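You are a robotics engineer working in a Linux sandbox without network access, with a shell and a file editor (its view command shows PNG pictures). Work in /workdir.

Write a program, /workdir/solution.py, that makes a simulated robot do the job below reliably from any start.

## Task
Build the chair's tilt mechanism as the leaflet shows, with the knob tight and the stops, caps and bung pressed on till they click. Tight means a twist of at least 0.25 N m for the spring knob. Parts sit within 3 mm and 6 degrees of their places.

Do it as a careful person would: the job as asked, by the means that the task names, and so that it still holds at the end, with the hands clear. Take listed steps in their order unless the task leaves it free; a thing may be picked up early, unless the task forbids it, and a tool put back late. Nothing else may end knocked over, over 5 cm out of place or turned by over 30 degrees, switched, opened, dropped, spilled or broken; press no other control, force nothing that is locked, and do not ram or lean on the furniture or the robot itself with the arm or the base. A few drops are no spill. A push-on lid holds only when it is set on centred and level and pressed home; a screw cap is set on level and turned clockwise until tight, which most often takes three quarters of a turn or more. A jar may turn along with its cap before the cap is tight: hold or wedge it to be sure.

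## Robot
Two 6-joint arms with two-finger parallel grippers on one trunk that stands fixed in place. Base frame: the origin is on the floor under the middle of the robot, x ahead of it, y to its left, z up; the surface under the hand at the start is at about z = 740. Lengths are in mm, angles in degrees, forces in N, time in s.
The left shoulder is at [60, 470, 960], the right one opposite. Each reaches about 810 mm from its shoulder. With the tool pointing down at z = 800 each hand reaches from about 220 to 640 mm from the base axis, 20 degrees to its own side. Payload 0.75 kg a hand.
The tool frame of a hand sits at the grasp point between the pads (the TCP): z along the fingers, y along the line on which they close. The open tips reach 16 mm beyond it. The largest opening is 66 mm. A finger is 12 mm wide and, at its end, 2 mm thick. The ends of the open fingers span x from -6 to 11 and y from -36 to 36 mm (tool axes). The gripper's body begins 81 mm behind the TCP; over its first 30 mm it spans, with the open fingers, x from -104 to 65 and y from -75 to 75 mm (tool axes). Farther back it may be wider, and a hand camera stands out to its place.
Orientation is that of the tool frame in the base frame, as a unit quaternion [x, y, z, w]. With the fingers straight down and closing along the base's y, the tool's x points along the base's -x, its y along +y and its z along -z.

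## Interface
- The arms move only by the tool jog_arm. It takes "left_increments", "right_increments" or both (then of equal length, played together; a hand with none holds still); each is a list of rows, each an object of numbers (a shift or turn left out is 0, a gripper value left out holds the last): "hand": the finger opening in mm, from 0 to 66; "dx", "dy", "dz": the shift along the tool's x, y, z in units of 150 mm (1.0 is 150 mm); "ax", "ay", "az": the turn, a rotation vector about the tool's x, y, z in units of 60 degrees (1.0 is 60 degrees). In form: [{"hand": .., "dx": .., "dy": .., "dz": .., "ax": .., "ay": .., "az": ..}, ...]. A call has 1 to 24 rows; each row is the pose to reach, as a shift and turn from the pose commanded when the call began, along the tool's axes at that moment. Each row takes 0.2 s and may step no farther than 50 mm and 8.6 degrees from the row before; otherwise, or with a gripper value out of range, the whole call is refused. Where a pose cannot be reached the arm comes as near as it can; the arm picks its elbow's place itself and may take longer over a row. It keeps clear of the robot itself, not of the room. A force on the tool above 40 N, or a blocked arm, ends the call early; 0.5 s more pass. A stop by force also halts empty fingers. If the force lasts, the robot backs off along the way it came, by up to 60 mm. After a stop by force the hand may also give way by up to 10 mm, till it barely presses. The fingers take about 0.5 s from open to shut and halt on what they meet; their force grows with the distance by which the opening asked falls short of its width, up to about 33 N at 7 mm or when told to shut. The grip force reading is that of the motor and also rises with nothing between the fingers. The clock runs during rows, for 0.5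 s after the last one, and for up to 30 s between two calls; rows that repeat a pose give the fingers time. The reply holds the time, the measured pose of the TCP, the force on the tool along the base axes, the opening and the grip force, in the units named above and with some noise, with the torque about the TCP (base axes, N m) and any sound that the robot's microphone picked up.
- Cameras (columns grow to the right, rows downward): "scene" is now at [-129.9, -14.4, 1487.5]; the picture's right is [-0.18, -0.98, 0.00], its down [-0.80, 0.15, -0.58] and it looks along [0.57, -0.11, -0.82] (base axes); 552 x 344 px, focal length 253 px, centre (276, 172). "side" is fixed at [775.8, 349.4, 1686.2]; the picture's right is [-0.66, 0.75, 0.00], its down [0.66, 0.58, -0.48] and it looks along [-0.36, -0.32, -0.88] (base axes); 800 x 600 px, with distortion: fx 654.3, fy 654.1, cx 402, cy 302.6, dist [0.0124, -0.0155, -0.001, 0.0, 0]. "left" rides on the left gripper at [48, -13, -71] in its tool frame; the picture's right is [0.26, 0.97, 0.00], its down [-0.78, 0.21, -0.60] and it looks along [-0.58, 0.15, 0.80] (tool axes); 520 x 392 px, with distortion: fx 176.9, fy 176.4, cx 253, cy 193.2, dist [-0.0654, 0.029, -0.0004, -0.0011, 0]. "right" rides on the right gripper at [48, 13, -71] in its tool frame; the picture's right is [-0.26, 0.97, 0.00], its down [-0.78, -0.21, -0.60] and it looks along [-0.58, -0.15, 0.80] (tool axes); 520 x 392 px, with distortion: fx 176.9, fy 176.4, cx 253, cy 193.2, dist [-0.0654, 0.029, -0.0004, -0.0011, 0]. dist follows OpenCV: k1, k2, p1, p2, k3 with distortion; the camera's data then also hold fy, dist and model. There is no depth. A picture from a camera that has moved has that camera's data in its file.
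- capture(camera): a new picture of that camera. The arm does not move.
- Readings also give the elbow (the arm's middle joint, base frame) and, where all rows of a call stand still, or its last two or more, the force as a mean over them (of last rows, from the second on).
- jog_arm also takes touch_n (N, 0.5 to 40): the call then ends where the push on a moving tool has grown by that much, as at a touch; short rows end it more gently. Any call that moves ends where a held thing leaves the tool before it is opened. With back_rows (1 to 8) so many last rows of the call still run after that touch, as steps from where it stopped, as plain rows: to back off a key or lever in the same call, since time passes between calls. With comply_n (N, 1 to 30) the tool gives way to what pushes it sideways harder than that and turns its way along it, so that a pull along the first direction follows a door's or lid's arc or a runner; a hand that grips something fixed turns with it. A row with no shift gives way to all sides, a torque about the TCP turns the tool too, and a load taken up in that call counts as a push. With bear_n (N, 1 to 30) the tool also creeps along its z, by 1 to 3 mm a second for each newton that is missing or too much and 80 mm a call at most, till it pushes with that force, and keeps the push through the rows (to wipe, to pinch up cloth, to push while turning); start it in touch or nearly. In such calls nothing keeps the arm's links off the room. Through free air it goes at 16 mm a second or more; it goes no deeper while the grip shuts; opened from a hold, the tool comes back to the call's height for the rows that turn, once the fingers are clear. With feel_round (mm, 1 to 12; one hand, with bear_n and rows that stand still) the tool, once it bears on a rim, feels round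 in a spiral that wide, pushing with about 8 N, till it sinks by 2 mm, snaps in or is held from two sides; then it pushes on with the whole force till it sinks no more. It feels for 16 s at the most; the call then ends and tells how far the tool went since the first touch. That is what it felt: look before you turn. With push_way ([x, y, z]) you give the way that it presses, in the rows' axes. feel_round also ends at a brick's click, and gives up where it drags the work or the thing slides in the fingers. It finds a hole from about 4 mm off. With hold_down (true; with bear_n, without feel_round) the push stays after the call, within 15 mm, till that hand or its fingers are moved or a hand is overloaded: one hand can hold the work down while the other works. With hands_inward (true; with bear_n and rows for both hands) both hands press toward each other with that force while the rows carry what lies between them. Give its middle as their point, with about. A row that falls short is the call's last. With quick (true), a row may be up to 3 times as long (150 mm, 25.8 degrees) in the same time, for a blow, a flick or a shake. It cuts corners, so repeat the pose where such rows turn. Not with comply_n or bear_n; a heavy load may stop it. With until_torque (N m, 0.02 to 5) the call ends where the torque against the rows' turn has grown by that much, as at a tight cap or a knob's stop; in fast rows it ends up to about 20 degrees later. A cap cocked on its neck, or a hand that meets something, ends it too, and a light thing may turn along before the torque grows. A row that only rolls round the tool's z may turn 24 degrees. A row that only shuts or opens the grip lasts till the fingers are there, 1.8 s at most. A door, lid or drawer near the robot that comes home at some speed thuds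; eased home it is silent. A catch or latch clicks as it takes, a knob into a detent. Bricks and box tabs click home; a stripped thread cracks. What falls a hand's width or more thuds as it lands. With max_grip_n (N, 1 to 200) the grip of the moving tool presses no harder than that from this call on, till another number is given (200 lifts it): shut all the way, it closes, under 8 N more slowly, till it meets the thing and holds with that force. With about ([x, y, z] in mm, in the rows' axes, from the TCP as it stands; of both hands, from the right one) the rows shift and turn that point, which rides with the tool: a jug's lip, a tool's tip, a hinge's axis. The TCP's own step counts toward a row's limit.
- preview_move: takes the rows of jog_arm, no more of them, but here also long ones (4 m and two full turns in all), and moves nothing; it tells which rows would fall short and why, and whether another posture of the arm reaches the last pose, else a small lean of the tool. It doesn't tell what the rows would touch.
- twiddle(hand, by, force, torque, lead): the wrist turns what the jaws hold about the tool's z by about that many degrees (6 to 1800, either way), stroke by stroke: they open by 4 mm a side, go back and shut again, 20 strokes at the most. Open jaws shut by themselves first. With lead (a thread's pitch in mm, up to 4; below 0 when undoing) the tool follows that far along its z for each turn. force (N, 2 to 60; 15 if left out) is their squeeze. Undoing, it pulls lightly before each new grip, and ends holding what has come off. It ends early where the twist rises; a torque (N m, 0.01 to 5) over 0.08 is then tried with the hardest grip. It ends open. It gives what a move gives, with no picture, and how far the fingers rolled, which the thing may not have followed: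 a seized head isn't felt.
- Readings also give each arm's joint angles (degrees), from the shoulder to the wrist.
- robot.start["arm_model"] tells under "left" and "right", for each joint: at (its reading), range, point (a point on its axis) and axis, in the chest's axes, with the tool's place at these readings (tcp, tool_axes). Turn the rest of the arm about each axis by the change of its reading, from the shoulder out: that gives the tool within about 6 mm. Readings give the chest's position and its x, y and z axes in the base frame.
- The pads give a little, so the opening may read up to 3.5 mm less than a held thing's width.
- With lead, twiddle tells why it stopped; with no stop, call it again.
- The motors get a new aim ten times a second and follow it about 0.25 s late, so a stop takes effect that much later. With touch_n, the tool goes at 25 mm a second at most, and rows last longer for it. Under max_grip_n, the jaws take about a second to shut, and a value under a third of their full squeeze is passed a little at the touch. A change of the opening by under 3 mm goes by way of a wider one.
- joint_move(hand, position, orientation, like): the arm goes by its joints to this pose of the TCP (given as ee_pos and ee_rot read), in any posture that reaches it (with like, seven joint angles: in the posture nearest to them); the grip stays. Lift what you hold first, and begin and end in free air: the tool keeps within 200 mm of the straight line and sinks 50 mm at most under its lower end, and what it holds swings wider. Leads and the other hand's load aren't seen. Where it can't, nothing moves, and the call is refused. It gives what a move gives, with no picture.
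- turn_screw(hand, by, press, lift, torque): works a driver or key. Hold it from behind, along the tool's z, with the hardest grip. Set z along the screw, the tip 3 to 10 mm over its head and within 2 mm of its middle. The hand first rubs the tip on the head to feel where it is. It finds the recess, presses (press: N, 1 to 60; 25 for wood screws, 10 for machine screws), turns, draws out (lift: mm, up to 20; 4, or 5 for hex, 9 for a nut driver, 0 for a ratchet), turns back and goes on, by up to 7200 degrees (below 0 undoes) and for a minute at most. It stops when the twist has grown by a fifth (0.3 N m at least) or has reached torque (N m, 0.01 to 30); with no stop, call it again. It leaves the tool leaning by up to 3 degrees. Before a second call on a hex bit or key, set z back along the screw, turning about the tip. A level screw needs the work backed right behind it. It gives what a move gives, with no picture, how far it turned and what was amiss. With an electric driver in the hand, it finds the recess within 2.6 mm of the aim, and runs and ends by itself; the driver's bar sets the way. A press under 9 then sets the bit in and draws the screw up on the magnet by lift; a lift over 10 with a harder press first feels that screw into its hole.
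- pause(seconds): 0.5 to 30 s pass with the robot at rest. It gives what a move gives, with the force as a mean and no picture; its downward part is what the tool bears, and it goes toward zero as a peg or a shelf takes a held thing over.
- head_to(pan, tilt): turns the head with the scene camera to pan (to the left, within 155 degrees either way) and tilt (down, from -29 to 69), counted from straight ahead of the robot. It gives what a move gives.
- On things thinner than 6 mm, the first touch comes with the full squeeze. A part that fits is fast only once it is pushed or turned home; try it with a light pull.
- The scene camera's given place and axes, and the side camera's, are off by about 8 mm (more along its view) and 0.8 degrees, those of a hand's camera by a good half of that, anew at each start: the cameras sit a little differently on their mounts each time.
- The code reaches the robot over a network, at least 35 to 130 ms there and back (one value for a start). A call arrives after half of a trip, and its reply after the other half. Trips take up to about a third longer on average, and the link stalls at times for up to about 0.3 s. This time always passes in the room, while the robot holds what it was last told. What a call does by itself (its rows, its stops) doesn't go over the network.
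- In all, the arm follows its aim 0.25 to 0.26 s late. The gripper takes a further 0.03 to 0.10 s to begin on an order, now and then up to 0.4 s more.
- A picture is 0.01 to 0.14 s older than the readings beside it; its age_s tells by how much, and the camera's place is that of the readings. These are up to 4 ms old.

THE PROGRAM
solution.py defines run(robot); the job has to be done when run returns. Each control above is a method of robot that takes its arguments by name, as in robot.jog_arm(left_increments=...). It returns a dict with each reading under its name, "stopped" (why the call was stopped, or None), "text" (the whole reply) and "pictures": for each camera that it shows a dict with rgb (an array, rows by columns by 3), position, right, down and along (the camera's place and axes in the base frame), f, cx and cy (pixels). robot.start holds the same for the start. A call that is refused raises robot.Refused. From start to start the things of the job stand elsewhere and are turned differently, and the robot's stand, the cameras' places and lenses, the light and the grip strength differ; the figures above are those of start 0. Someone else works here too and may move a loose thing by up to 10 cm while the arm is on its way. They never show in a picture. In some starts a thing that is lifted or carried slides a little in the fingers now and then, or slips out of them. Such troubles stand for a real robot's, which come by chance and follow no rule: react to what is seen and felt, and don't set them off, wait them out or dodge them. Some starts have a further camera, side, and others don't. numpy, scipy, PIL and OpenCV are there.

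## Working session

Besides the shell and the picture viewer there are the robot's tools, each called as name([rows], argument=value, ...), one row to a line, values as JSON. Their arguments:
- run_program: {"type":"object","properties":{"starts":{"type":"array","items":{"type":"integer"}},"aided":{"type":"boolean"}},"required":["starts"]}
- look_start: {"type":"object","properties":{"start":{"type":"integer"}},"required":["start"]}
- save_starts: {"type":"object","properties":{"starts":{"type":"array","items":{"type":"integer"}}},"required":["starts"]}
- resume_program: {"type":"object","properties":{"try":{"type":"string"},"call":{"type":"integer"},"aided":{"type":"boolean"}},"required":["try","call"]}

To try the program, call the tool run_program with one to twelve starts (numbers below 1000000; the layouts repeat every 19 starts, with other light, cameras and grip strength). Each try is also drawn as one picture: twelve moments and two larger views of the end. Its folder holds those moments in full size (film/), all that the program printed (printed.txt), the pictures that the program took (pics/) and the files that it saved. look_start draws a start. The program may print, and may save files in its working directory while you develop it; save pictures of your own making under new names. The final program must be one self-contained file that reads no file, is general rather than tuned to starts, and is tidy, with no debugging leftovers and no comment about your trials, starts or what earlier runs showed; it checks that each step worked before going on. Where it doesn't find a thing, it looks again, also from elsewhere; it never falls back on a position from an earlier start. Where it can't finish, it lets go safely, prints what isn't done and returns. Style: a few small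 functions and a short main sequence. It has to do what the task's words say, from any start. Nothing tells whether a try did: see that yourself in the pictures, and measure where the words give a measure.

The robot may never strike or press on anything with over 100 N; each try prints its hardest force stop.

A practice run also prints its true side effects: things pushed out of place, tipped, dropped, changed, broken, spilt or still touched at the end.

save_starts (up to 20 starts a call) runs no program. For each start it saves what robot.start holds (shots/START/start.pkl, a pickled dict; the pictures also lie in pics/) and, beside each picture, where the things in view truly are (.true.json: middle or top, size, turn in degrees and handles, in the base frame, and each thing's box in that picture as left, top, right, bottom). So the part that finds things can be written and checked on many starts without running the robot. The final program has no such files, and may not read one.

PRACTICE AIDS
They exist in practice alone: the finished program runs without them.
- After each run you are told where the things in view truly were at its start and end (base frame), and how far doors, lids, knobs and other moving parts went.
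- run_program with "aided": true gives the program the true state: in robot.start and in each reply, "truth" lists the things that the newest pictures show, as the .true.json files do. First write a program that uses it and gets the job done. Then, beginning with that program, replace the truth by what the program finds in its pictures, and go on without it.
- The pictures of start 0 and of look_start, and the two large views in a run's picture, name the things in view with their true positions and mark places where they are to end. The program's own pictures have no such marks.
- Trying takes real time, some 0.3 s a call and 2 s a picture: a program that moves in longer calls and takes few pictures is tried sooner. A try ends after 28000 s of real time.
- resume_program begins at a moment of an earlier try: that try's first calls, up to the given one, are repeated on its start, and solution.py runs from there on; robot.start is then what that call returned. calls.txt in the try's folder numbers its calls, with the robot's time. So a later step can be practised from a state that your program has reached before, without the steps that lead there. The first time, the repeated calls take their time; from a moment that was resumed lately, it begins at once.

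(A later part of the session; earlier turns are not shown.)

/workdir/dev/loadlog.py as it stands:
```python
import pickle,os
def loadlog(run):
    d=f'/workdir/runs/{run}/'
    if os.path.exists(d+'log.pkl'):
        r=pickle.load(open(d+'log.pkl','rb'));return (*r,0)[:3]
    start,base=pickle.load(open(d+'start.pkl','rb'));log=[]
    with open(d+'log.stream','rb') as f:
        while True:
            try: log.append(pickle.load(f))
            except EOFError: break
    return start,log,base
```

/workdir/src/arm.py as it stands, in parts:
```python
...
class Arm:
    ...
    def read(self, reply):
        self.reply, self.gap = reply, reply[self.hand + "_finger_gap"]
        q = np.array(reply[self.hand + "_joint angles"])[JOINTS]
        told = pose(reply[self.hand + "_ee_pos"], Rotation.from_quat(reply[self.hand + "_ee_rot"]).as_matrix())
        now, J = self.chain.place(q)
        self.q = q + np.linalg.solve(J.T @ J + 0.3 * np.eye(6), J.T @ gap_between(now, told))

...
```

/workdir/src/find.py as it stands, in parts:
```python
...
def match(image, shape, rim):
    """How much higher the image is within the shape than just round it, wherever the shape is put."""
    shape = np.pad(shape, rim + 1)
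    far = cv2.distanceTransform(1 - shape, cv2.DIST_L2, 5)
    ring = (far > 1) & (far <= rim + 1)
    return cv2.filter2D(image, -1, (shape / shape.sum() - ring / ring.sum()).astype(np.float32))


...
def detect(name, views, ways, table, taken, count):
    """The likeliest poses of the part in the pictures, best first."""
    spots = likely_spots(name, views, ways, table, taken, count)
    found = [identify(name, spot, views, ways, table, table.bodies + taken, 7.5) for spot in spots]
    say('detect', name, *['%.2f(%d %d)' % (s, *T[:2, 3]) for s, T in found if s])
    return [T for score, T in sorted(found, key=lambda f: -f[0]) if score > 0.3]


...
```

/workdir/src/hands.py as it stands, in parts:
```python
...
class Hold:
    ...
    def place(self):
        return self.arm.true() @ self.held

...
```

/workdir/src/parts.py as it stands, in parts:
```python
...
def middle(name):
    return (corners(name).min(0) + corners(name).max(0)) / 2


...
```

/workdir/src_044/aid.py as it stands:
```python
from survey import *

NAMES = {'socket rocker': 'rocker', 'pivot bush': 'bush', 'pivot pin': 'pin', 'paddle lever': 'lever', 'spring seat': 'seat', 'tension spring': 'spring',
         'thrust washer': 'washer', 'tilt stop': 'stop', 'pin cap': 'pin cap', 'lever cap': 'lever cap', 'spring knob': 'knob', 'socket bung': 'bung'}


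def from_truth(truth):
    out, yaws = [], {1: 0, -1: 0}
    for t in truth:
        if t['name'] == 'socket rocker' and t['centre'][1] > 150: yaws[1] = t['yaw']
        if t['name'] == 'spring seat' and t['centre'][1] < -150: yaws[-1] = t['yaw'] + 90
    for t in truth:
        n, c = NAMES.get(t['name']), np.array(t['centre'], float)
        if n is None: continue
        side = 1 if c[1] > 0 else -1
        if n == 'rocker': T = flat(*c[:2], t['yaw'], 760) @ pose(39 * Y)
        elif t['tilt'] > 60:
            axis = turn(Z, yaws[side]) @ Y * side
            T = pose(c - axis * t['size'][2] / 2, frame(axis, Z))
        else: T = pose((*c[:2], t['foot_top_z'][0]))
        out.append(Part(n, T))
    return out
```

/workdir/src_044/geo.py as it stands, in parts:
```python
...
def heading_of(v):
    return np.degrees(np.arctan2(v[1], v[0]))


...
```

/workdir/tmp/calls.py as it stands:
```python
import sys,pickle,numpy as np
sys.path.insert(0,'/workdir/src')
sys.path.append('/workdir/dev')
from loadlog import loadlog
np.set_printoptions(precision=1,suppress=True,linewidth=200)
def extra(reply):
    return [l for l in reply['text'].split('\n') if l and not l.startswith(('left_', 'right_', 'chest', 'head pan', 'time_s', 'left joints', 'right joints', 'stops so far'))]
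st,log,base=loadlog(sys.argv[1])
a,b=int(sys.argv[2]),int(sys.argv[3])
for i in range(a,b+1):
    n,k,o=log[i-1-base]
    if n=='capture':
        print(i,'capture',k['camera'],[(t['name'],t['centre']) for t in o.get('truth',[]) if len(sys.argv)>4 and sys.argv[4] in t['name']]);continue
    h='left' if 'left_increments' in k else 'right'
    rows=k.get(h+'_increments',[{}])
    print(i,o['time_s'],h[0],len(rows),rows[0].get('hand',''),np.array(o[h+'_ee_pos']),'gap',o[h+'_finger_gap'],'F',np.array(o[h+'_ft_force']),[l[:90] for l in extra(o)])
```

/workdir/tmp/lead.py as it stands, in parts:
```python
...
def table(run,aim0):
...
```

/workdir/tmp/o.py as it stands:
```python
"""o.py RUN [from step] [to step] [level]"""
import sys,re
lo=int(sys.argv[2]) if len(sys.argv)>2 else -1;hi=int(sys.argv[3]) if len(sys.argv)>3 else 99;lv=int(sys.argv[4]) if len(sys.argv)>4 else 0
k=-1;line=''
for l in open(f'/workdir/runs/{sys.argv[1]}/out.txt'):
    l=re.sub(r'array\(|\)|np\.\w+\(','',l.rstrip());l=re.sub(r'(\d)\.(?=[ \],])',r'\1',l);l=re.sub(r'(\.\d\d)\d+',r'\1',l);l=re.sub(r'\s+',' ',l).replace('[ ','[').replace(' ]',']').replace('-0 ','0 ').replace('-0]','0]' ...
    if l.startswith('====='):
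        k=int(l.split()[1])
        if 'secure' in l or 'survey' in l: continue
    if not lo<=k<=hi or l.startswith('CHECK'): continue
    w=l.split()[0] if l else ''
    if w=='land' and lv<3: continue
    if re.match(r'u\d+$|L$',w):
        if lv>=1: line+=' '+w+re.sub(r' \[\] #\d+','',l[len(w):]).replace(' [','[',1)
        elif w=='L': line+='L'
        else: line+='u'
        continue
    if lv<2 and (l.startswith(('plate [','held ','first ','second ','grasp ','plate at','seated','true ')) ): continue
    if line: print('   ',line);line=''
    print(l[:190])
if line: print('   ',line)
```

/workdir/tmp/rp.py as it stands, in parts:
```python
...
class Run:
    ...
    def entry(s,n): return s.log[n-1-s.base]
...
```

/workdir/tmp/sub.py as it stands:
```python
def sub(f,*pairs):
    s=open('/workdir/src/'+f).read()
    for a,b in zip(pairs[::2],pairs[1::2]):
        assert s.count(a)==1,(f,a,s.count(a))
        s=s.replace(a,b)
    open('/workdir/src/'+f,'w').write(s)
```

```bash
cd /workdir/tmp; python - <<'E'
from sub import sub
sub('find.py','if score > 0.3]','if score > 0.4]')
E
cd ..; python tmp/o.py 045_start78 -1 99 2 | cut -c1-260 | head -70; grep -n TROUBLE runs/045_start78/out.txt
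```

```text
13 98 89 99 98 99 99 98 98 95 92 97 97
errors [0.5 0.6 0.6 0.8 0.8 0.3] [2.5 1.8 1.5 2.1 1.7 0.8]
97 98 88 99 98 99 99 98 98 95 92 97 97
errors [0.6 0.7 0.6 1 0.8 0.4] [2.5 2.7 1.8 2.1 1.6 1.1]
detect rocker 0.69(566 257 0.31(567 274 0.21(567 295
detect lever 0.73(318 117 0.09(570 -235 0.55(323 104
detect pin 0.77(319 -364 0.55(319 -378 0.53(317 -349
detect seat 0.77(469 -362 0.09(460 -341 0.74(468 -361
detect washer 0.90(468 -503 0.19(379 -363 0.11(380 185
detect bush 0.79(393 -353 0.76(397 185 0.22(393 198 0.08(410 291
detect pin cap 0.84(397 270 0.13(311 -303 0.16(322 -303
detect lever cap 0.77(392 -441
detect knob 0.88(560 -410 0.88(560 -410 0.36(547 -537
detect spring 0.53(552 -528 0.47(564 -553 0.52(552 -527
detect bung 0.64(313 -311 0.63(311 -313 0.64(313 -311
detect stop 0.66(589 -76 0.73(433 384 0.68(632 176 0.04(310 -438 0.08(305 -422
edge 225.0 site [365 -120] trays [[442.5, 217.5], [437.5, -432.5]]
===== 0 fit_part #59
plate at [434.4 -101.9] -9
inspect bung right (0, -5, 75 [314.1 -311.2 753.7] 0.71 ([314.5, -309.8, 740.8, 0.1, -1.7, 0], False
true [-0.9 0.1 1.3] tilt 0 2
laying 0 right [440 -280 740] 0.8
take bung right 0.8 [314.1 -309.9 753.3] [0 5.2 30.8 122 -122 10.7]
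first [-0.5 -0.6 -0.3] [-0.5 -0.6 -0.3 0 -0.1 0] [77 79] [0.8]
second [0.8 0.1 -1.7 0.2 -0.1 0.1] [152 154] [0.8]
true [-0.6 -0.4 -0.8] tilt 0 2
grasp [-0.1 -0.6 -0.1 0.1 0.2 0.2] 35.5
drag right [-38.2, -10.0, 13.0, -90.0, 0.0] [-69.5 -16.6 0] 8.4
plate [-0.5 0 -0.8 0.1 0.3 0] 295 310
plate [1 2 -0.6 0 0.3 0.6] 308 321
plate at [373.9 -123.8] -10
spin right -22 270 15.00
plate [-0.9 -1.1 0.2 -0.4 0.4 0.2] 285 290
plate [3.4 8 0.2 -0.3 0.4 4.9] 249 253
plate at [380.9 -127.5] -7
drag right [-38.2, -10.0, 13.0, -90.0, 0.0] [-16 8.7 0] 8.3
plate [0.6 1 -0.6 0.1 0.3 -0.1] 295 305
plate [0.4 -0.2 -0.5 0.1 0.1 -0.1] 279 287
plate at [370.1 -124.8] -6
inspect stop right (0, -20, 75 [589.8 -76.7 747.5] 0.78 ([589.9, -77.5, 739.3, 0.2, -0.7, 0], 0.43
true [0.8 -2.6 -0.7] tilt 0 1
plans stop [('right', 13.0, None]
take stop right 13.0 [589.8 -77.6 745.3] [-7.6 -2 17 -171.2 -22.5 -37.9]
first [-0.6 -1.7 0] [-0.6 -0.2 0 -0.1 0 0] [80 82] [0.8]
second [0.3 0.8 -2.2 -0.2 -0.2 0] [160 160] [0.8]
true [0.4 -3.5 -3] tilt 0 1
grasp [0.6 0.8 -0.7 -0.2 0.1 0.1] 16.8
plate [-1.1 -1.2 -0.4 0 0.3 -0.1] 208 218
held [1.5 -0.3 0.5 0 -0.1 0] [40 50] [0.9]
inhand [0.6 0.9 -0.5] 3 1
     L[-0.3 0.5 14.9]
plate [1.2 0.3 -0.3 -0.1 0.3 -0.1] 180 186
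held [1.5 -0.3 0.2 0 -0.1 0] [42 48] [0.9]
inhand [1 0.3 -0.9] 2 0
     L[-0.6 -0.5 11.1] u0[-1.4 -0.6 9.4] u0[-0.5 -0.3 6.6] u0[-0.5 -0.3 5.2] u2[-0.7 -0.2 4.7] u4[-0.1 0.2 1.2] u2[0.7 0.8 -1.1] u2[0.3 0.7 -1.3] u4[0.3 0.7 -1.2] ['heard: snap'] #146
plate [0.3 -0.2 -0.4 -0.1 0.3 0] 161 167
held [1.4 -0.2 -0.7 0 -0.1 0] [48 50] [1]
inhand [1.1 0.4 -0.2] 1 1
seen [-0.2 0.4 -0.2] ['heard: pop'] #148
plate [-0.2 0 -0.6 -0.1 0.4 -0.1] 228 232
seated [-0.1 -0.2 0.4 0.1 0 0] [78 78] [1]
     L[0.1 -0.2 5.5] u2[1 0.2 1.1] ['heard: snap'] #156
plate [-0.4 0.1 -0.4 -0.2 0.6 0] 247 248
seated [0 -0.2 0.4 0.1 0 0] [74 74] [1]
sounds ['snap', 'pop', 'snap', 'pop', 'snap']
TRUE stop [-0.9 -0.1 0] yaw 171.0 tilt 0 plate [369.0, -124.0] -83.0
===== 1 fit_part #160
plate at [369 -124.7] -6
inspect stop left (0, -20, 75 [632.9 176.3 746.8] 0.39 ([634.4, 174.4, 739.8, 0.2, 0.2, 0], -0.10
detect stop 0.39(634 174
107:TROUBLE the left arm was stopped: stopped in row 7 (left hand): the force on the tool passed its limit at 40 N (the readings are from after the stop); the commanded pose is now the measured one #181
116:TROUBLE the stop is not to be found #262
170:TROUBLE the stop is not to be found #367
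175:TROUBLE the stop is not to be found #424
180:TROUBLE the stop is not to be found #481
185:TROUBLE the stop is not to be found #538
```

```bash
cd /workdir; python tmp/calls.py 045_start78 160 190 stop | cut -c1-260; sed -n 103,118p runs/045_start78/out.txt | cut -c1-200; python show.py 045_start78 160-190
```

```text
160 capture right [('tilt stop', [432.0, 386.0, 746.0]), ('tilt stop', [295.0, -113.0, 750.0]), ('tilt stop', [632.0, 178.0, 746.0])]
161 267.6 r 20  [ 380.3 -299.5  957.7] gap 50.1 F [7.3 4.  0. ] []
162 269.9 r 9  [ 359.6 -397.1  959.6] gap 50.1 F [5.3 2.1 0.8] []
163 273.9 l 17 66.0 [582.3 146.  815. ] gap 66.0 F [ 2.4 -0.8  3.2] []
164 capture left [('tilt stop', [432.0, 386.0, 746.0]), ('tilt stop', [295.0, -113.0, 750.0]), ('tilt stop', [632.0, 178.0, 746.0])]
165 275.6 l 5  [628.7 240.6 814.7] gap 66.0 F [-8.6  2.6  0.2] []
166 capture left [('tilt stop', [432.0, 386.0, 746.0]), ('tilt stop', [295.0, -113.0, 750.0]), ('tilt stop', [632.0, 178.0, 746.0])]
167 279.1 l 10 66.0 [572.7 150.5 855.9] gap 66.0 F [ 2.9 -1.6  2.6] []
168 capture left [('tilt stop', [432.0, 386.0, 746.0]), ('tilt stop', [295.0, -113.0, 750.0]), ('tilt stop', [632.0, 178.0, 746.0])]
169 280.8 l 5  [622.3 252.  857.3] gap 66.0 F [-12.1   4.6   0.1] []
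170 capture left [('tilt stop', [432.0, 386.0, 746.0]), ('tilt stop', [295.0, -113.0, 750.0]), ('tilt stop', [632.0, 178.0, 746.0])]
171 295.9 l 20 66.0 [608.1 227.3 903.3] gap 66.0 F [-10.6   5.   -1.4] []
172 298.9 l 12 66.0 [605.8 215.  815.3] gap 66.0 F [ 2.1 -1.7  2.9] []
173 capture left [('tilt stop', [432.0, 386.0, 746.0]), ('tilt stop', [295.0, -113.0, 750.0]), ('tilt stop', [632.0, 178.0, 746.0])]
174 300.2 l 3 29.0 [633.2 204.5 801.4] gap 29.7 F [-6.2  9.7 10.2] []
175 301.4 l 3 29.0 [633.3 204.4 801.4] gap 30.1 F [ 6.7  6.9 16.8] []
176 302.6 l 3  [633.2 204.2 801.4] gap 29.8 F [2.5 5.6 9.9] []
177 capture left [('tilt stop', [432.0, 386.0, 746.0]), ('tilt stop', [295.0, -113.0, 750.0]), ('tilt stop', [632.0, 178.0, 746.0])]
178 303.9 l 3  [640.4 187.4 790.4] gap 29.7 F [-0.4 12.2 22.3] []
179 305.1 l 3  [640.2 187.6 790.4] gap 29.8 F [ 5.3 11.5 30.3] []
180 306.2 l 3  [640.4 187.3 790.1] gap 29.8 F [-0.6 12.6 24. ] []
181 308.2 l 10  [641.1 184.2 788.2] gap 30.3 F [ 4.6 -3.2 -1.2] ['stopped in row 7 (left hand): the force on the tool passed its limit at 40 N (the readings']
182 312.9 l 20 66.0 [600.6 164.1 904.5] gap 66.0 F [14.5 -7.7  0.1] []
183 316.1 l 13 66.0 [568.5 154.5 856.2] gap 66.0 F [ 2.3 -0.6  2.4] []
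184 capture left [('tilt stop', [432.0, 386.0, 746.0]), ('tilt stop', [295.0, -113.0, 750.0]), ('tilt stop', [632.0, 174.0, 746.0])]
185 317.8 l 5  [619.2 248.2 854. ] gap 66.0 F [-11.9   4.2  -0.2] []
186 capture left [('tilt stop', [432.0, 386.0, 746.0]), ('tilt stop', [295.0, -113.0, 750.0]), ('tilt stop', [632.0, 174.0, 746.0])]
187 322.0 l 14 66.0 [629.8 237.4 900. ] gap 66.0 F [-14.3   1.8  -0.4] []
188 capture left [('tilt stop', [432.0, 386.0, 746.0]), ('tilt stop', [295.0, -113.0, 750.0]), ('tilt stop', [632.0, 174.0, 746.0])]
189 325.3 l 13 66.0 [579.  220.  885.2] gap 66.0 F [ 9.  -2.5 -1.6] []
190 capture left [('tilt stop', [432.0, 386.0, 746.0]), ('tilt stop', [295.0, -113.0, 750.0]), ('tilt stop', [632.0, 174.0, 746.0])]
   BLOCKED [-18.8 -22.5 -16.7  -0.    2.3  -1.7] #175
   second [ 0.3 -1.2 -3.5  0.1  0.2  0. ] [126 136] [0.8]
   true [ 0.8 -3.5 -2.3] tilt 0 1
   BLOCKED [-18.3  -6.7 -28.    0.7   3.6  -0.4] #179
TROUBLE the left arm was stopped: stopped in row 7 (left hand): the force on the tool passed its limit at 40 N (the readings are from after the stop); the commanded pose is now the measured one #181
CHECKPOINT 181  cpu 44 mb 226 07:20
===== 1 fit_part #181
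plate at [ 369.  -124.7] -6
inspect stop left (0, -20, 115) [632.8 174.5 743.7] 0.24 (array([633.8, 170.2, 740. ,  -0.3,  -0. ,   0. ]), 0.2735982729816937)
detect stop 0.24(634 170)
detect stop 0.28(634 171) 0.38(263 -145) 0.29(320 161) 0.04(342 538) 0.06(338 570)
inspect stop right (-45, 10, 75) [ 266.  -150.8  747. ] 0.22 (array([ 261.7, -156.7,  747.8,    4.3,  -90.9,    4.2]), 0.0)
detect stop 0.09(633 171) 0.04(261 618) 0.06(341 545) 0.05(256 542) 0.06(290 543) 0.04(303 606)
TROUBLE the stop is not to be found #262
CHECKPOINT 262  cpu 51 mb 226 07:22
===== 1 fit_part #262
160r* 164l 166l* 168l 170l* 173l* 177l* 184l 186l* 188l 190l
```

```bash
cd /workdir; sed -n 88,103p runs/045_start78/out.txt | cut -c1-200; python show.py 045_start78 166,170,173,177,184,186 1.4 0,392,0,520; cat runs/045_start78/printed.txt | tail -5; ls runs/045_start78 | head -30
```

```text
detect stop 0.39(634 174)
inspect stop left (0, -20, 115) [634.7 174.5 745.5] 0.63 (array([633.6, 173.6, 741. ,   0.4,  -0.2,   0. ]), 0.46996203712720763)
   true [ 1.5 -4.5  1. ] tilt 0 0
plans stop [None, None]
   laying 0 left [350.  50. 740.] 15.2
plans stop [('right', 7.2), ('left', 12.5)]
   laying 0 left [410.  20. 740.] 15.2
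plans stop [('right', 7.3), ('left', 12.5)]
   laying 0 left [470.  20. 740.] 15.2
plans stop [('right', 9.6), ('left', 12.5)]
   laying 0 right [ 500. -250.  740.] None
   laying 0 right [ 530. -355.  752.] None
   laying 0 right [ 515. -460.  752.] None
take stop left 22.5 [633.5 173.5 747. ] [ -7.    0.   17.7 177.3   0.   31.3]
   first [-1.   2.2  0.1] [ 0.5 -0.8  0.1  0.   0.1  0. ] [78 80] [0.8]
   BLOCKED [-18.8 -22.5 -16.7  -0.    2.3  -1.7] #175
Trouble: the stop is not to be found
Trouble: the stop is not to be found
Trouble: the stop is not to be found
Stopped the stop is not to be found
fitted 2 []
calls.txt
film
film.png
log.stream
notes.pkl
out.txt
pics
printed.txt
solution.py
start.pkl
state_148.pkl
state_160.pkl
state_181.pkl
state_262.pkl
state_298.pkl
state_311.pkl
state_367.pkl
state_424.pkl
state_481.pkl
state_538.pkl
state_59.pkl
```

View /workdir/tmp/a.png

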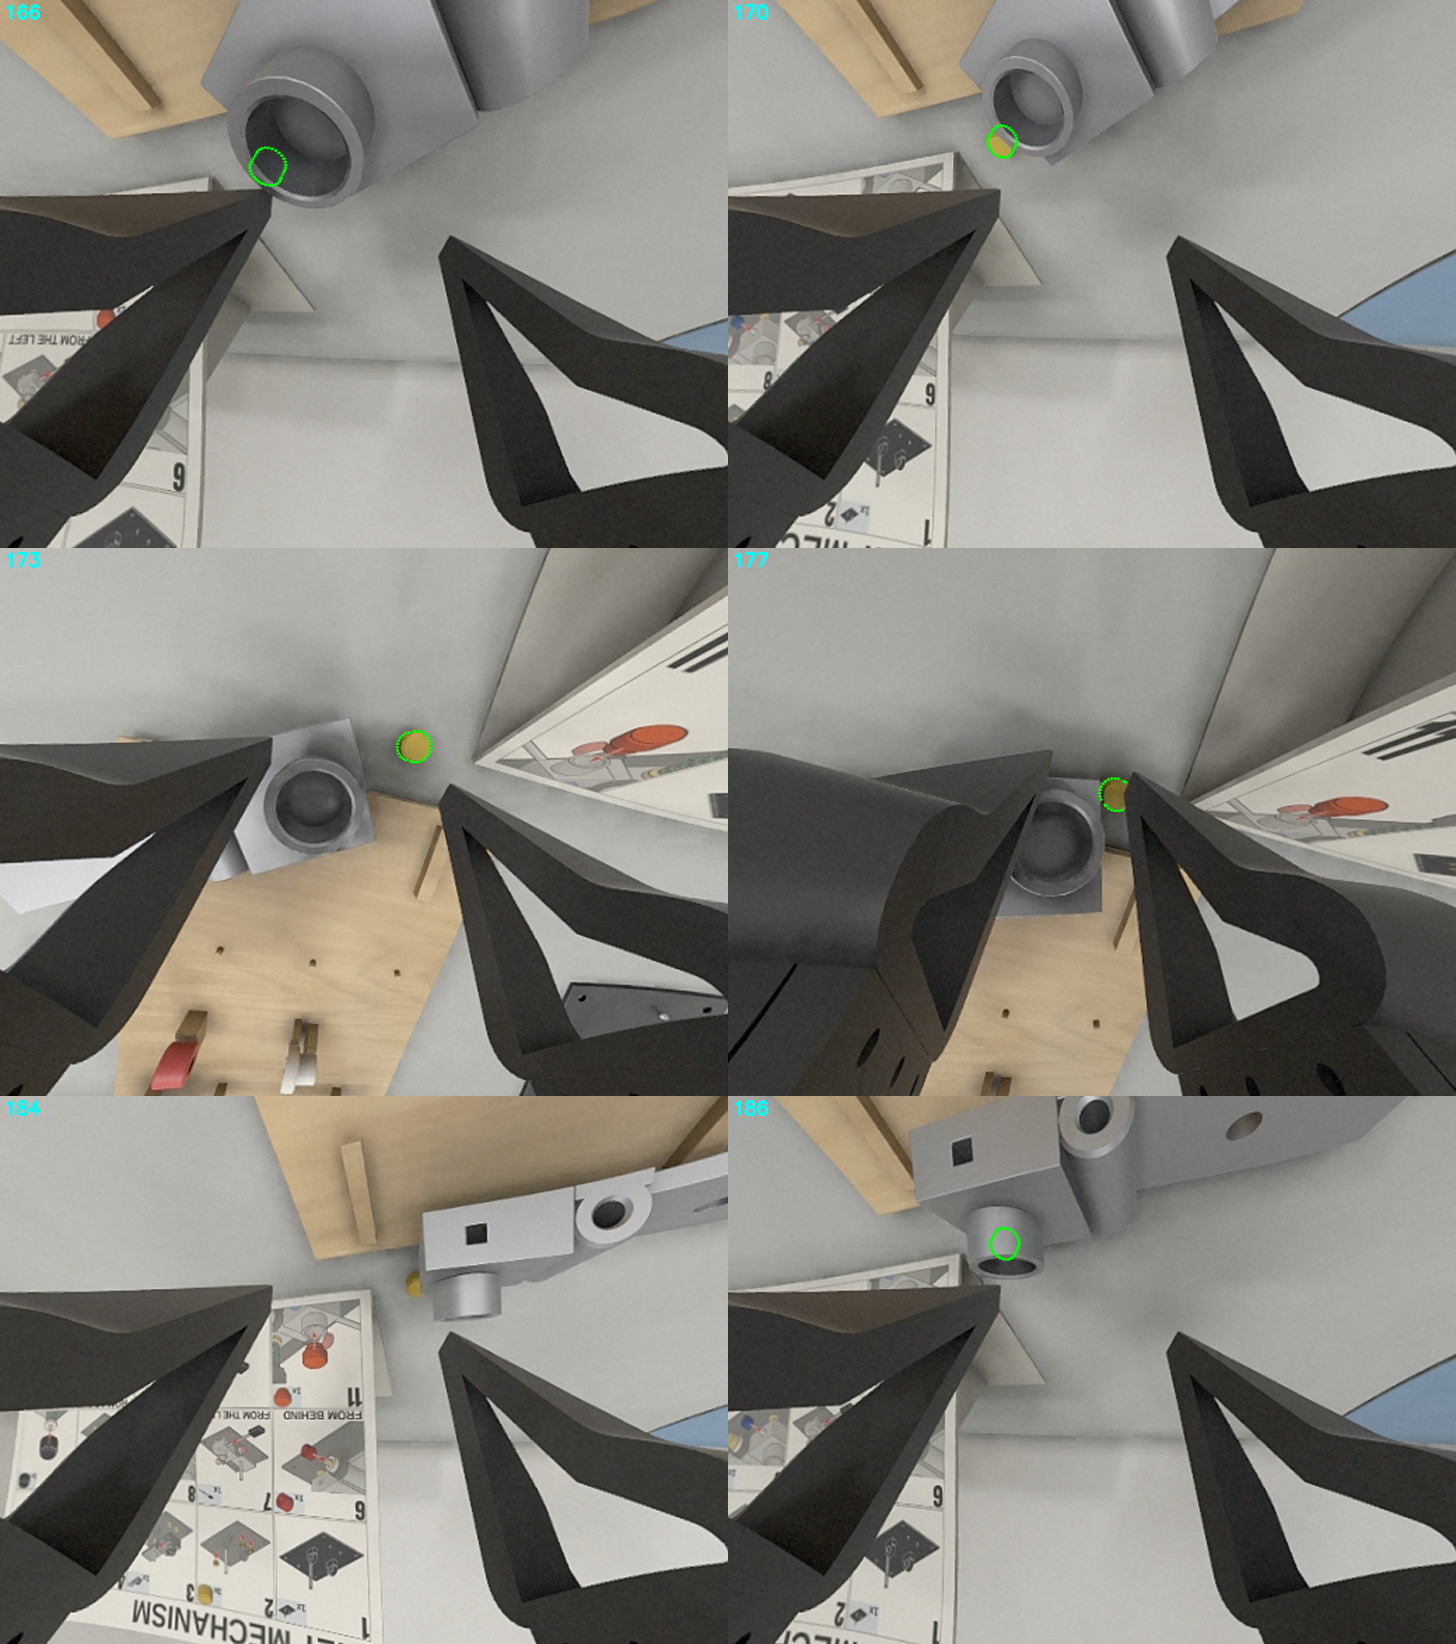

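```bash
cd /workdir; cat > tmp/moved.py <<'E'
"""moved.py RUN: when things changed place in the truth"""
import sys,numpy as np
sys.path.insert(0,'/workdir/src');sys.path.append('/workdir/dev')
from loadlog import loadlog
for run in sys.argv[1].split(','):
    st,log,base=loadlog(run);last={}
    for i,(n,k,o) in enumerate([('capture',{},st)]+log):
        if n!='capture': continue
        for t in o.get('truth',[]):
            if len(sys.argv)>2 and sys.argv[2] not in t['name']: continue
            L=last.setdefault(t['name'],[]);c=np.array(t['centre'])
            if not any(np.linalg.norm(c-p)<6 and abs(tl-t['tilt'])<10 for p,tl in L):
                print(run,i+base,t['name'],t['centre'],'yaw',t['yaw'],'tilt',t['tilt']);L.append((c,t['tilt']))
E
python tmp/moved.py 045_start78 rocker; python - <<'E'
import sys;sys.path.insert(0,'/workdir/tmp')
from rp import *
r=Run('045_start78',160)
for p in r.b.loose: print(p.name,p.middle(),heading_of(p.place[:,0]))
for t in r.b.table.trays: print(t.place[:3,3],heading_of(t.place[:,0]))
E
```

```text
045_start78 0 socket rocker [565.0, 220.0, 785.0] yaw 0.0 tilt 0
045_start78 166 socket rocker [566.0, 289.0, 785.0] yaw 27.0 tilt 5
045_start78 177 socket rocker [593.0, 275.0, 786.0] yaw 14.0 tilt 24
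045_start78 184 socket rocker [604.0, 268.0, 778.0] yaw 0.0 tilt 39
rocker [566.4 218.4 786.1] -0.4281836623663757
lever [321.  216.6 777.1] -161.41958609798783
pin [ 318.1 -433.2  779.2] -90.90174653562876
seat [ 469.2 -362.2  767.5] 0.000745770305638923
washer [ 468.1 -504.   768.1] -0.007598154493508505
bush [ 393.4 -364.1  779.9] -89.93141182789375
bush [397.2 196.2 777.5] 89.47212124866175
pin cap [397.8 279.2 778.1] -84.91529608483985
lever cap [ 392.9 -450.3  777.9] 92.1447978139997
knob [ 561.  -411.1  771.5] 0.030143706660002198
spring [ 550.7 -527.7  775. ] 0.028424222485432468
bung [ 439.3 -279.8  751. ] 0.4017093417805846
stop [433.6 384.7 750.7] 0.029846310143341107
stop [632.9 176.3 746.8] -0.001215429282967075
[442.5 217.5 740. ] 0.0
[ 437.5 -432.5  740. ] 0.0
```

```bash
cd /workdir; python - <<'E'
import sys;sys.path.insert(0,'/workdir/tmp')
from rp import *
r=Run('045_start78',160)
for n in (160,164,166,168):
    print(n,[ (t['centre'],t['yaw'],t['tilt']) for t in r.entry(n)[2]['truth'] if 'rocker' in t['name']])
E
python show.py 045_start78 164,166 1.4 0,392,0,520
```

```text
160 [([565.0, 220.0, 785.0], 0.0, 0)]
164 [([565.0, 220.0, 785.0], 0.0, 0)]
166 [([566.0, 289.0, 785.0], 27.0, 5)]
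168 [([566.0, 289.0, 785.0], 27.0, 5)]
```

View /workdir/tmp/a.png

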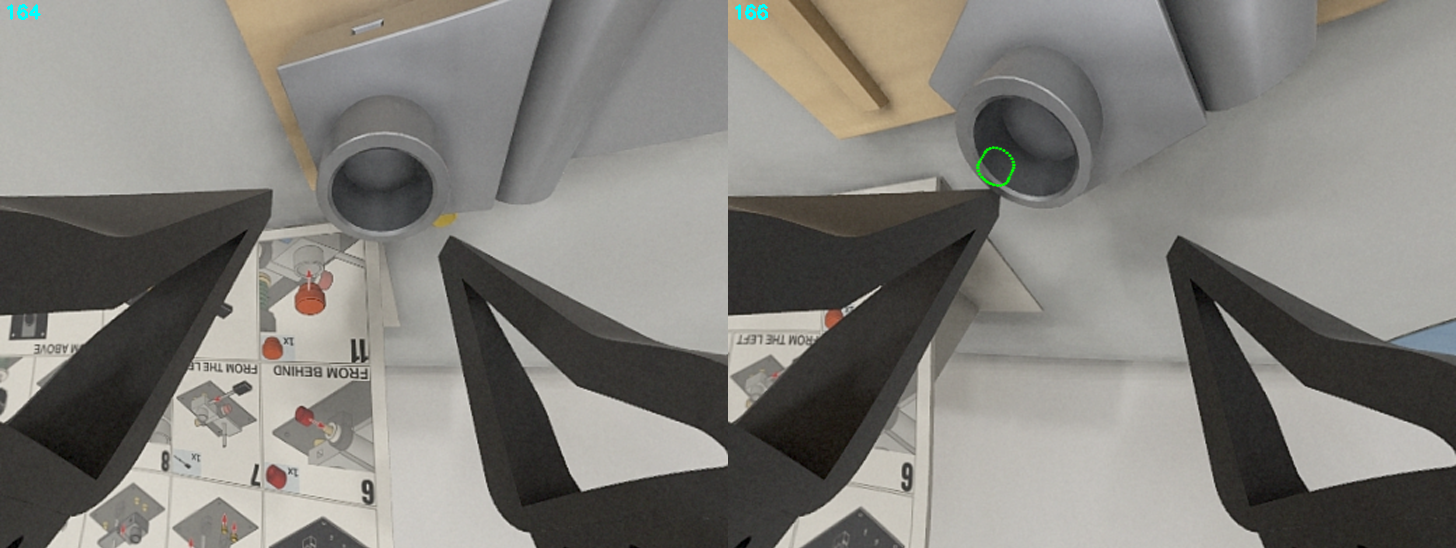

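```bash
cd /workdir; grep -n "TROUBLE\|NOT SEAT\|BLOCKED" runs/045_start83/out.txt | cut -c1-200; python tmp/o.py 045_start83 0 3 1 | cut -c1-900 | head -70
```

```text
282:TROUBLE the stop does not go in #349
449:TROUBLE the stop does not go in #511
772:TROUBLE the right arm was stopped: out of reach #851
===== 0 fit_part #59
inspect stop left (45, 10, 75 [267.5 196.9 748.3] 0.79 ([264.8, 193.3, 740.5, 1.5, -0.7, 0], 0.58
laying 0 left [350 200 740] 5.7
take stop left 5.7 [264.7 193.2 746.5] [5.1 1.4 18.8 22.2 -168.6 1.9]
drag right [-38.2, -10.0, 13.0, -90.0, 0.0] [-71.5 69.6 0] 8.4
inspect stop left (0, -5, 75 [350.2 200 746.1] 0.78 ([349.9, 198.9, 739.5, 1.3, -1.2, 0], 0.52
plans stop [None, ('left', 7.2]
take stop left 7.2 [349.7 198.8 745.5] [3.7 3.7 18.8 65.3 -157.7 5.7]
inhand [-0.3 -1.5 0.6] 1 1
     L[0.8 0.5 14.1]
inhand [0.7 -0.4 1.1] 2 0
     L[-0.1 0.6 9.6] u0[-1.2 -0.1 7.1] u0[-0.3 -0.4 4.9] u0[-1.1 -0.1 2.4] u2[-0.4 0.2 0.8] ['heard: snap'] #122
inhand [0.6 -0.4 0.9] 2 0
seen [0.1 0.1 0.9] [] #124
     L[0.4 0.3 4.7] u2[0.5 0.6 0.6] u5[0.6 0.6 0.4] u9[0.6 0.6 0.2]
sounds ['snap']
TRUE stop [-0.6 0.6 0] yaw -27.0 tilt 0 plate [337.0, -49.0] -96.0
===== 1 fit_part #137
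drag right [38.2, -10.0, 13.0, -90.0, 0.0] [11.9 -4.6 0] 8.3
inspect stop left (0, -20, 75 [453.5 129.6 747.8] 0.79 ([451.1, 130.4, 740.3, 0.6, 0.5, 0], 0.43
plans stop [None, ('left', 6.7]
take stop left 6.7 [451.1 130.3 746.3] [3 -3 19.2 -67.1 -162 -2.9]
inhand [0.2 0.2 -0.3] 2 1
     L[0.3 -0.8 13.8]
inhand [0.7 0.9 0] 1 0
     L[-0.8 -0.2 11] u0[0 -0.2 7.5] u0[-0.5 0.1 3] u2[-0.1 0 0.2] ['heard: snap'] #178
inhand [0.7 0.8 0.2] 1 0
seen [-0.1 0 0.2] [] #180
     L[-2.8 -0.4 7] u2[2 -0.3 0.7] u5[1.7 -0.3 0.4] u9[1.8 -0.3 0.3]
sounds ['snap']
TRUE stop [-0.6 -0.7 0] yaw 45.0 tilt 0 plate [346.0, -51.0] -95.0
===== 2 fit_part #196
inspect stop left (0, -5, 75 [549.3 164.2 747.2] 0.79 ([548 , 163.6, 739.6, -0.7, -1.3, 0], 0.57
plans stop [None, ('left', 15.6]
take stop left 15.6 [547.9 163.7 745.6] [-9 -2.4 15.5 -166.1 -21.9 -52.4]
inhand [-0.5 0.8 1.5] 2 1
     L[0.9 0.1 14.5]
inhand [-0.9 0.1 1.1] 3 1
     L[0.9 0.1 10.4] u0[1.4 0.5 8.6] u0[1.9 0.2 8.6] u2[2 0.2 8.7] u4[2.3 0 8.6] u4[1.5 0.4 8.1] u5[2.1 0 8.7] u6[1.3 0.6 8.4] L[-1.4 -0.1 10.1] u0[-0.5 -0.5 8.5] u0[0 -0.8 8.8] u2[0.5 -0.9 8.8] u4[0 -0.6 8.5] u4[-0.1 -0.4 8.4] u5[-0.5 -0.6 8.6] u6[-0.3 -0.3 8.3] L[-1.9 1.1 9.8] u0[0.4 2.1 9.5] u2[1.1 1.8 9] u4[0.9 1.6 8.6] u4[0.8 1.9 8.4] u5[0.9 1.2 8.6] u6[1.1 1.5 8.7] L[-1.7 -0.1 11] u0[-0.6 -1 9.9] u2[-1.1 -0.5 8.6] u0[1.5 -2.8 9.4] u2[0.8 -1.9 8.8] u2[0.8 -1.9 8.7] u4[0.1 -1.4 8.2] u6[1.2 -1.8 8.5] L[-1.6 1.3 10.9] u0[-1.8 0.5 8.9] u0[-0.9 -0.1 8.5] u2[-0.2 -0.4 8.7] u4[-0.4 0 8.5] u4[-0.6 0.2 8.4] u5[-0.5 -0.3 8.5] u6[-0.7 0 8.4] L[-0.6 1.3 10] u0[1.2 2.3 9.4] u2[0.8 2.4 8.4] u2[1 2.4 8.4] u4[1.2 2.1 8.2] u6[0.5 2.6 7.9] L[-1.3 0.9 11.5] u0[-1.1 1.5 8.7] u0[-0.8 1.5 8.6] u2[-0.7 1.1 8.5] u4[-0.7 1 8.4] u4[-1.1 1.4 8.1] u5[-1.3 1 8.3] u6[-0.9 1.4 8.4] L[-2.6 -2.4 9.7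] u0[-2.1 -2.5 8
TROUBLE the stop does not go in #349
===== 2 fit_part #349
recover stop 16.8 [431.4 -68.6 752.2]
inspect stop left (0, -20, 75 [411.5 122.8 746.8] 0.78 ([411.2, 121.9, 740.3, 0.1, 0.3, 0], 0.43
plans stop [('right', 16.5, ('left', 14.9]
take stop left 14.9 [411.2 121.8 746.3] [-9.3 0 15.5 171.7 0 54.1]
inhand [0.3 0.2 0.9] 1 1
     L[0.5 0 13.6]
inhand [-0.5 0.8 0.4] 0 1
     L[0.1 -0.2 10.3] u0[0.7 -0.3 8.4] u0[1 -0.4 8.5] u2[1.6 -0.9 8.5] u4[1.9 -1.1 8.5] u4[1.5 -0.5 8.2] u5[1.5 -1.1 8.4] u6[1.3 -0.4 8.1] L[-0.9 0 9.3] u0[-0.6 -0.2 8.3] u2[-0.2 -0.2 8.3] u4[0 -0.6 8.2] u6[-0.2 -0.3 7.9] L[0.4 0.8 10.4] u0[0.6 1.3 8.8] u0[0.7 1.3 8.3] u2[1.3 -0.1 8.4] u4[0.7 0.3 8.1] u4[0.9 0.2 8] u5[0.2 0.3 8.1] u6[-0.1 1.1 7.8] L[-1.8 1.1 11.9] u0[-1.3 1 10.4] u0[-1.4 1 9.2] u2[-1.1 0.6 8.2] u2[-1 0.5 8.2] u4[-1 0.4 8] u6[-1.1 0.4 7.8] L[-2 -1.5 10.5] u0[-2.2 -1.3 8.6] u0[-1.8 -1.5 8.4] u2[-0.8 -2.3 8.5] u4[-0.7 -2.5 8.3] u4[-0.5 -2.3 8.1] u5[-0.6 -2 8.1] u6[-0.9 -1.5 8.1] L[-0.3 2.6 11.1] u0[-0.4 2.6 8.8] u0[0.1 2.2 8.4] u2[0.9 1.5 8.3] u4[0.6 2 8] u4[0.5 2.1 7.9] u5[0.2 1.9 8] u6[-0.1 2.2 7.7] L[-0.4 -2.4 10.2] u0[-0.4 -3.5 8.8] u2[0.2 -4.4 8.5] u4[0.5 -4.6 8.4] u6[1.2 -4.8 8.2] L[-2.5 1.4 9.2] u0[-1.5 1.1 8.2] u2[-0.6 0.6 8.2] u4[-0.7 0.2 8.1] u6[-1.1 0.7 7.8] L[0.
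TROUBLE the stop does not go in #511
===== 2 fit_part #511
recover stop 16.8 [430.6 -70.7 752]
inspect stop left (0, -20, 75 [411.8 123.7 746.4] 0.4 ([412.2, 123.7, 739.7, 0 , 0.7, 0], 0.43
detect stop 0.40(412 123 0.06(523 -214 0.96(265 -77
inspect stop right (-45, 10, 75 [265.1 -77.4 742.2] 0.99 ([268.7, -59.6, 744.9, 0 , 1 , 0], 0.58
plans stop [('right', 13.1, ('left', 22.9]
take stop right 13.1 [268.8 -59.6 750.9] [2.3 2.3 19.5 68.9 -166.3 0]
inhand [-0.4 0 1] 2 1
     L[0.1 -0.2 13.9]
inhand [-0.5 -0.2 2.2] 2 1
     L[0.4 0 11.4] u0[-0.6 -0.6 7.8] u0[-1 -0.2 4.8] u0[-0.6 -0.1 2.9] u2[-0.9 -0.4 1.8] ['heard: snap'] #557
inhand [0.6 -0.7 1] 1 1
seen [-0.6 -0.5 1] [] #559
     L[-0.3 -0.3 4.6] u2[0.1 -0.1 0] u5[0.1 -0.1 -0.1] u9[0 0 -0.2]
sounds ['snap']
TRUE stop [1.2 0.5 0] yaw 74.0 tilt 0 plate [345.0, -51.0] -95.0
===== 3 fit_part #575
plans rocker [None, ('left', 1.9]
take rocker left 1.9 [588.5 337.2 781.2] [3.3 -107 48 0 180 0]
inhand [-0.5 0.2 1.1] 3 3
```

```bash
cd /workdir; python - <<'E'
import re,numpy as np
L=open('runs/045_start83/out.txt').read().split('\n')
for a,b in ((120,282),(290,449)):
    cur=None;out=[]
    for l in L[a:b]:
        m=re.match(r'\s+(L|u\d+) \[([^\]]*)\]',l)
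        if m:
            v=np.array(m.group(2).split(),float)
            if m.group(1)=='L': out.append([])
            elif out: out[-1].append(v)
    print(' | '.join('%.1f %.1f>%.1f %.1f z%.1f'%(*t[0][:2],*t[-1]) for t in out if t))
E
python show.py 045_start83 200-360; python tmp/moved.py 045_start83 plate;  python tmp/moved.py 045_start83 stop; python tmp/calls.py 045_start83 212 232 plate | cut -c1-150
```

```text
1.4 0.5>1.3 0.6 z8.4 | -0.5 -0.5>-0.3 -0.3 z8.3 | 0.4 2.1>1.1 1.5 z8.7 | -0.6 -1.0>1.2 -1.8 z8.5 | -1.8 0.5>-0.7 0.0 z8.4 | 1.2 2.3>0.5 2.6 z7.9 | -1.1 1.5>-0.9 1.4 z8.4 | -2.1 -2.5>-0.4 -3.4 z8.5 | 2.4 -0.6>4.7 -1.3 z8.4 | -2.1 -1.8>-1.3 -1.5 z8.4 | 0.0 -0.6>2.1 -2.0 z8.3 | -0.1 0.8>1.0 1.2 z8.4 | -1.4 -0.1>-0.3 -0.4 z8.6 | -1.6 3.2>0.2 2.6 z8.6 | -3.0 0.1>-1.7 -0.4 z8.4 | 1.2 -0.3>1.8 -0.8 z8.6
0.7 -0.3>1.3 -0.4 z8.1 | -0.6 -0.2>-0.2 -0.3 z7.9 | 0.6 1.3>-0.1 1.1 z7.8 | -1.3 1.0>-1.1 0.4 z7.8 | -2.2 -1.3>-0.9 -1.5 z8.1 | -0.4 2.6>-0.1 2.2 z7.7 | -0.4 -3.5>1.2 -4.8 z8.2 | -1.5 1.1>-1.1 0.7 z7.8 | 1.0 -1.8>3.9 -3.5 z8.2 | 1.9 -0.7>3.9 -1.2 z8.2 | -1.2 0.2>-0.0 -0.5 z8.2 | 1.7 1.4>3.8 0.6 z8.3 | -1.4 0.2>-1.3 -0.7 z8.0 | -1.0 3.2>-0.7 2.4 z7.9 | -3.2 0.6>-2.6 0.2 z8.1 | 0.7 -2.8>1.4 -3.3 z8.5
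201l* 204l* 210l* 219l* 224l*
045_start83 0 cheek plate [420.0, -124.0, 786.0] yaw -97.0 tilt 0
045_start83 94 cheek plate [337.0, -49.0, 786.0] yaw -96.0 tilt 0
045_start83 150 cheek plate [346.0, -51.0, 786.0] yaw -95.0 tilt 0
045_start83 1103 cheek plate [345.0, -58.0, 786.0] yaw -96.0 tilt 0
045_start83 0 tilt stop [457.0, 127.0, 746.0] yaw -165.0 tilt 0
045_start83 0 tilt stop [554.0, 160.0, 746.0] yaw -78.0 tilt 0
045_start83 0 tilt stop [271.0, 191.0, 746.0] yaw -156.0 tilt 0
045_start83 82 tilt stop [356.0, 197.0, 746.0] yaw -88.0 tilt 0
045_start83 112 tilt stop [269.0, -21.0, 850.0] yaw -124.0 tilt 1
045_start83 117 tilt stop [269.0, -22.0, 763.0] yaw -123.0 tilt 2
045_start83 124 tilt stop [268.0, -22.0, 750.0] yaw -123.0 tilt 2
045_start83 150 tilt stop [276.0, -26.0, 750.0] yaw -122.0 tilt 0
045_start83 168 tilt stop [273.0, -59.0, 849.0] yaw -50.0 tilt 2
045_start83 173 tilt stop [273.0, -62.0, 765.0] yaw -50.0 tilt 1
045_start83 180 tilt stop [272.0, -63.0, 750.0] yaw -50.0 tilt 1
045_start83 219 tilt stop [430.0, -71.0, 853.0] yaw -109.0 tilt 2
045_start83 224 tilt stop [435.0, -71.0, 763.0] yaw -108.0 tilt 3
045_start83 361 tilt stop [417.0, 118.0, 746.0] yaw -69.0 tilt 0
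045_start83 525 tilt stop [334.0, 119.0, 746.0] yaw -43.0 tilt 0
045_start83 559 tilt stop [434.0, -72.0, 750.0] yaw -22.0 tilt 1
045_start83 1103 tilt stop [433.0, -79.0, 750.0] yaw -21.0 tilt 0
045_start83 1103 tilt stop [275.0, -32.0, 750.0] yaw -123.0 tilt 0
212 343.8 l 3  [541.1 162.9 751.9] gap 29.1 F [-6.   5.7  4.1] []
213 344.8 l 2  [541.6 162.5 752.1] gap 28.8 F [ 3.8 -5.  -4.1] []
214 345.7 l 2  [541.5 163.3 752.1] gap 28.8 F [ 6.9 -7.2 -4.1] []
215 346.9 l 1 0.0 [542.5 165.1 752.8] gap 16.8 F [ 6.7 -5.5 -0.1] []
216 347.9 l 2  [542.4 165.3 752.8] gap 16.8 F [ 6.6 -5.6  0.1] []
217 349.7 l 6  [542.5 166.9 786.4] gap 16.8 F [ 6.1 -6.8 -4.9] []
218 353.9 l 18  [422.  -63.8 861.6] gap 16.8 F [ 1.  -2.9  3.1] []
219 capture left [('cheek plate', [346.0, -51.0, 786.0])]
220 355.0 l 2  [427.3 -60.6 859.9] gap 16.8 F [-6.  11.5 -0.4] []
221 356.0 l 2  [426.2 -62.6 860.9] gap 16.8 F [-6.1 12.5  0.3] []
222 357.4 l 4  [425.6 -63.2 777.1] gap 16.8 F [-0.8  2.4  2.7] []
223 359.2 l 6  [426.8 -63.4 771.9] gap 16.8 F [-5.3 10.8  3.8] []
224 capture left [('cheek plate', [346.0, -51.0, 786.0])]
225 361.1 l 6  [426.9 -65.5 768.1] gap 16.8 F [-5.5 11.   3.1] []
226 362.7 l 5  [427.1 -64.4 768.1] gap 16.8 F [-5.9 11.3  3.3] []
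227 364.1 l 4  [427.7 -64.3 766.3] gap 16.8 F [-4.2  9.5  3.9] []
228 365.5 l 4  [428.  -64.8 766.3] gap 16.8 F [-4.4  9.6  4.5] []
229 366.9 l 4  [428.  -64.9 766.3] gap 16.8 F [-5.6 11.   5.1] []
230 368.2 l 4  [428.1 -65.2 766.3] gap 16.8 F [-3.1  6.4  7. ] []
231 369.6 l 4  [427.7 -64.7 765.8] gap 16.8 F [-6.9 11.9 10.5] []
232 371.0 l 4  [428.  -65.  766.4] gap 16.8 F [  7.8 -13.9   3.5] []
```

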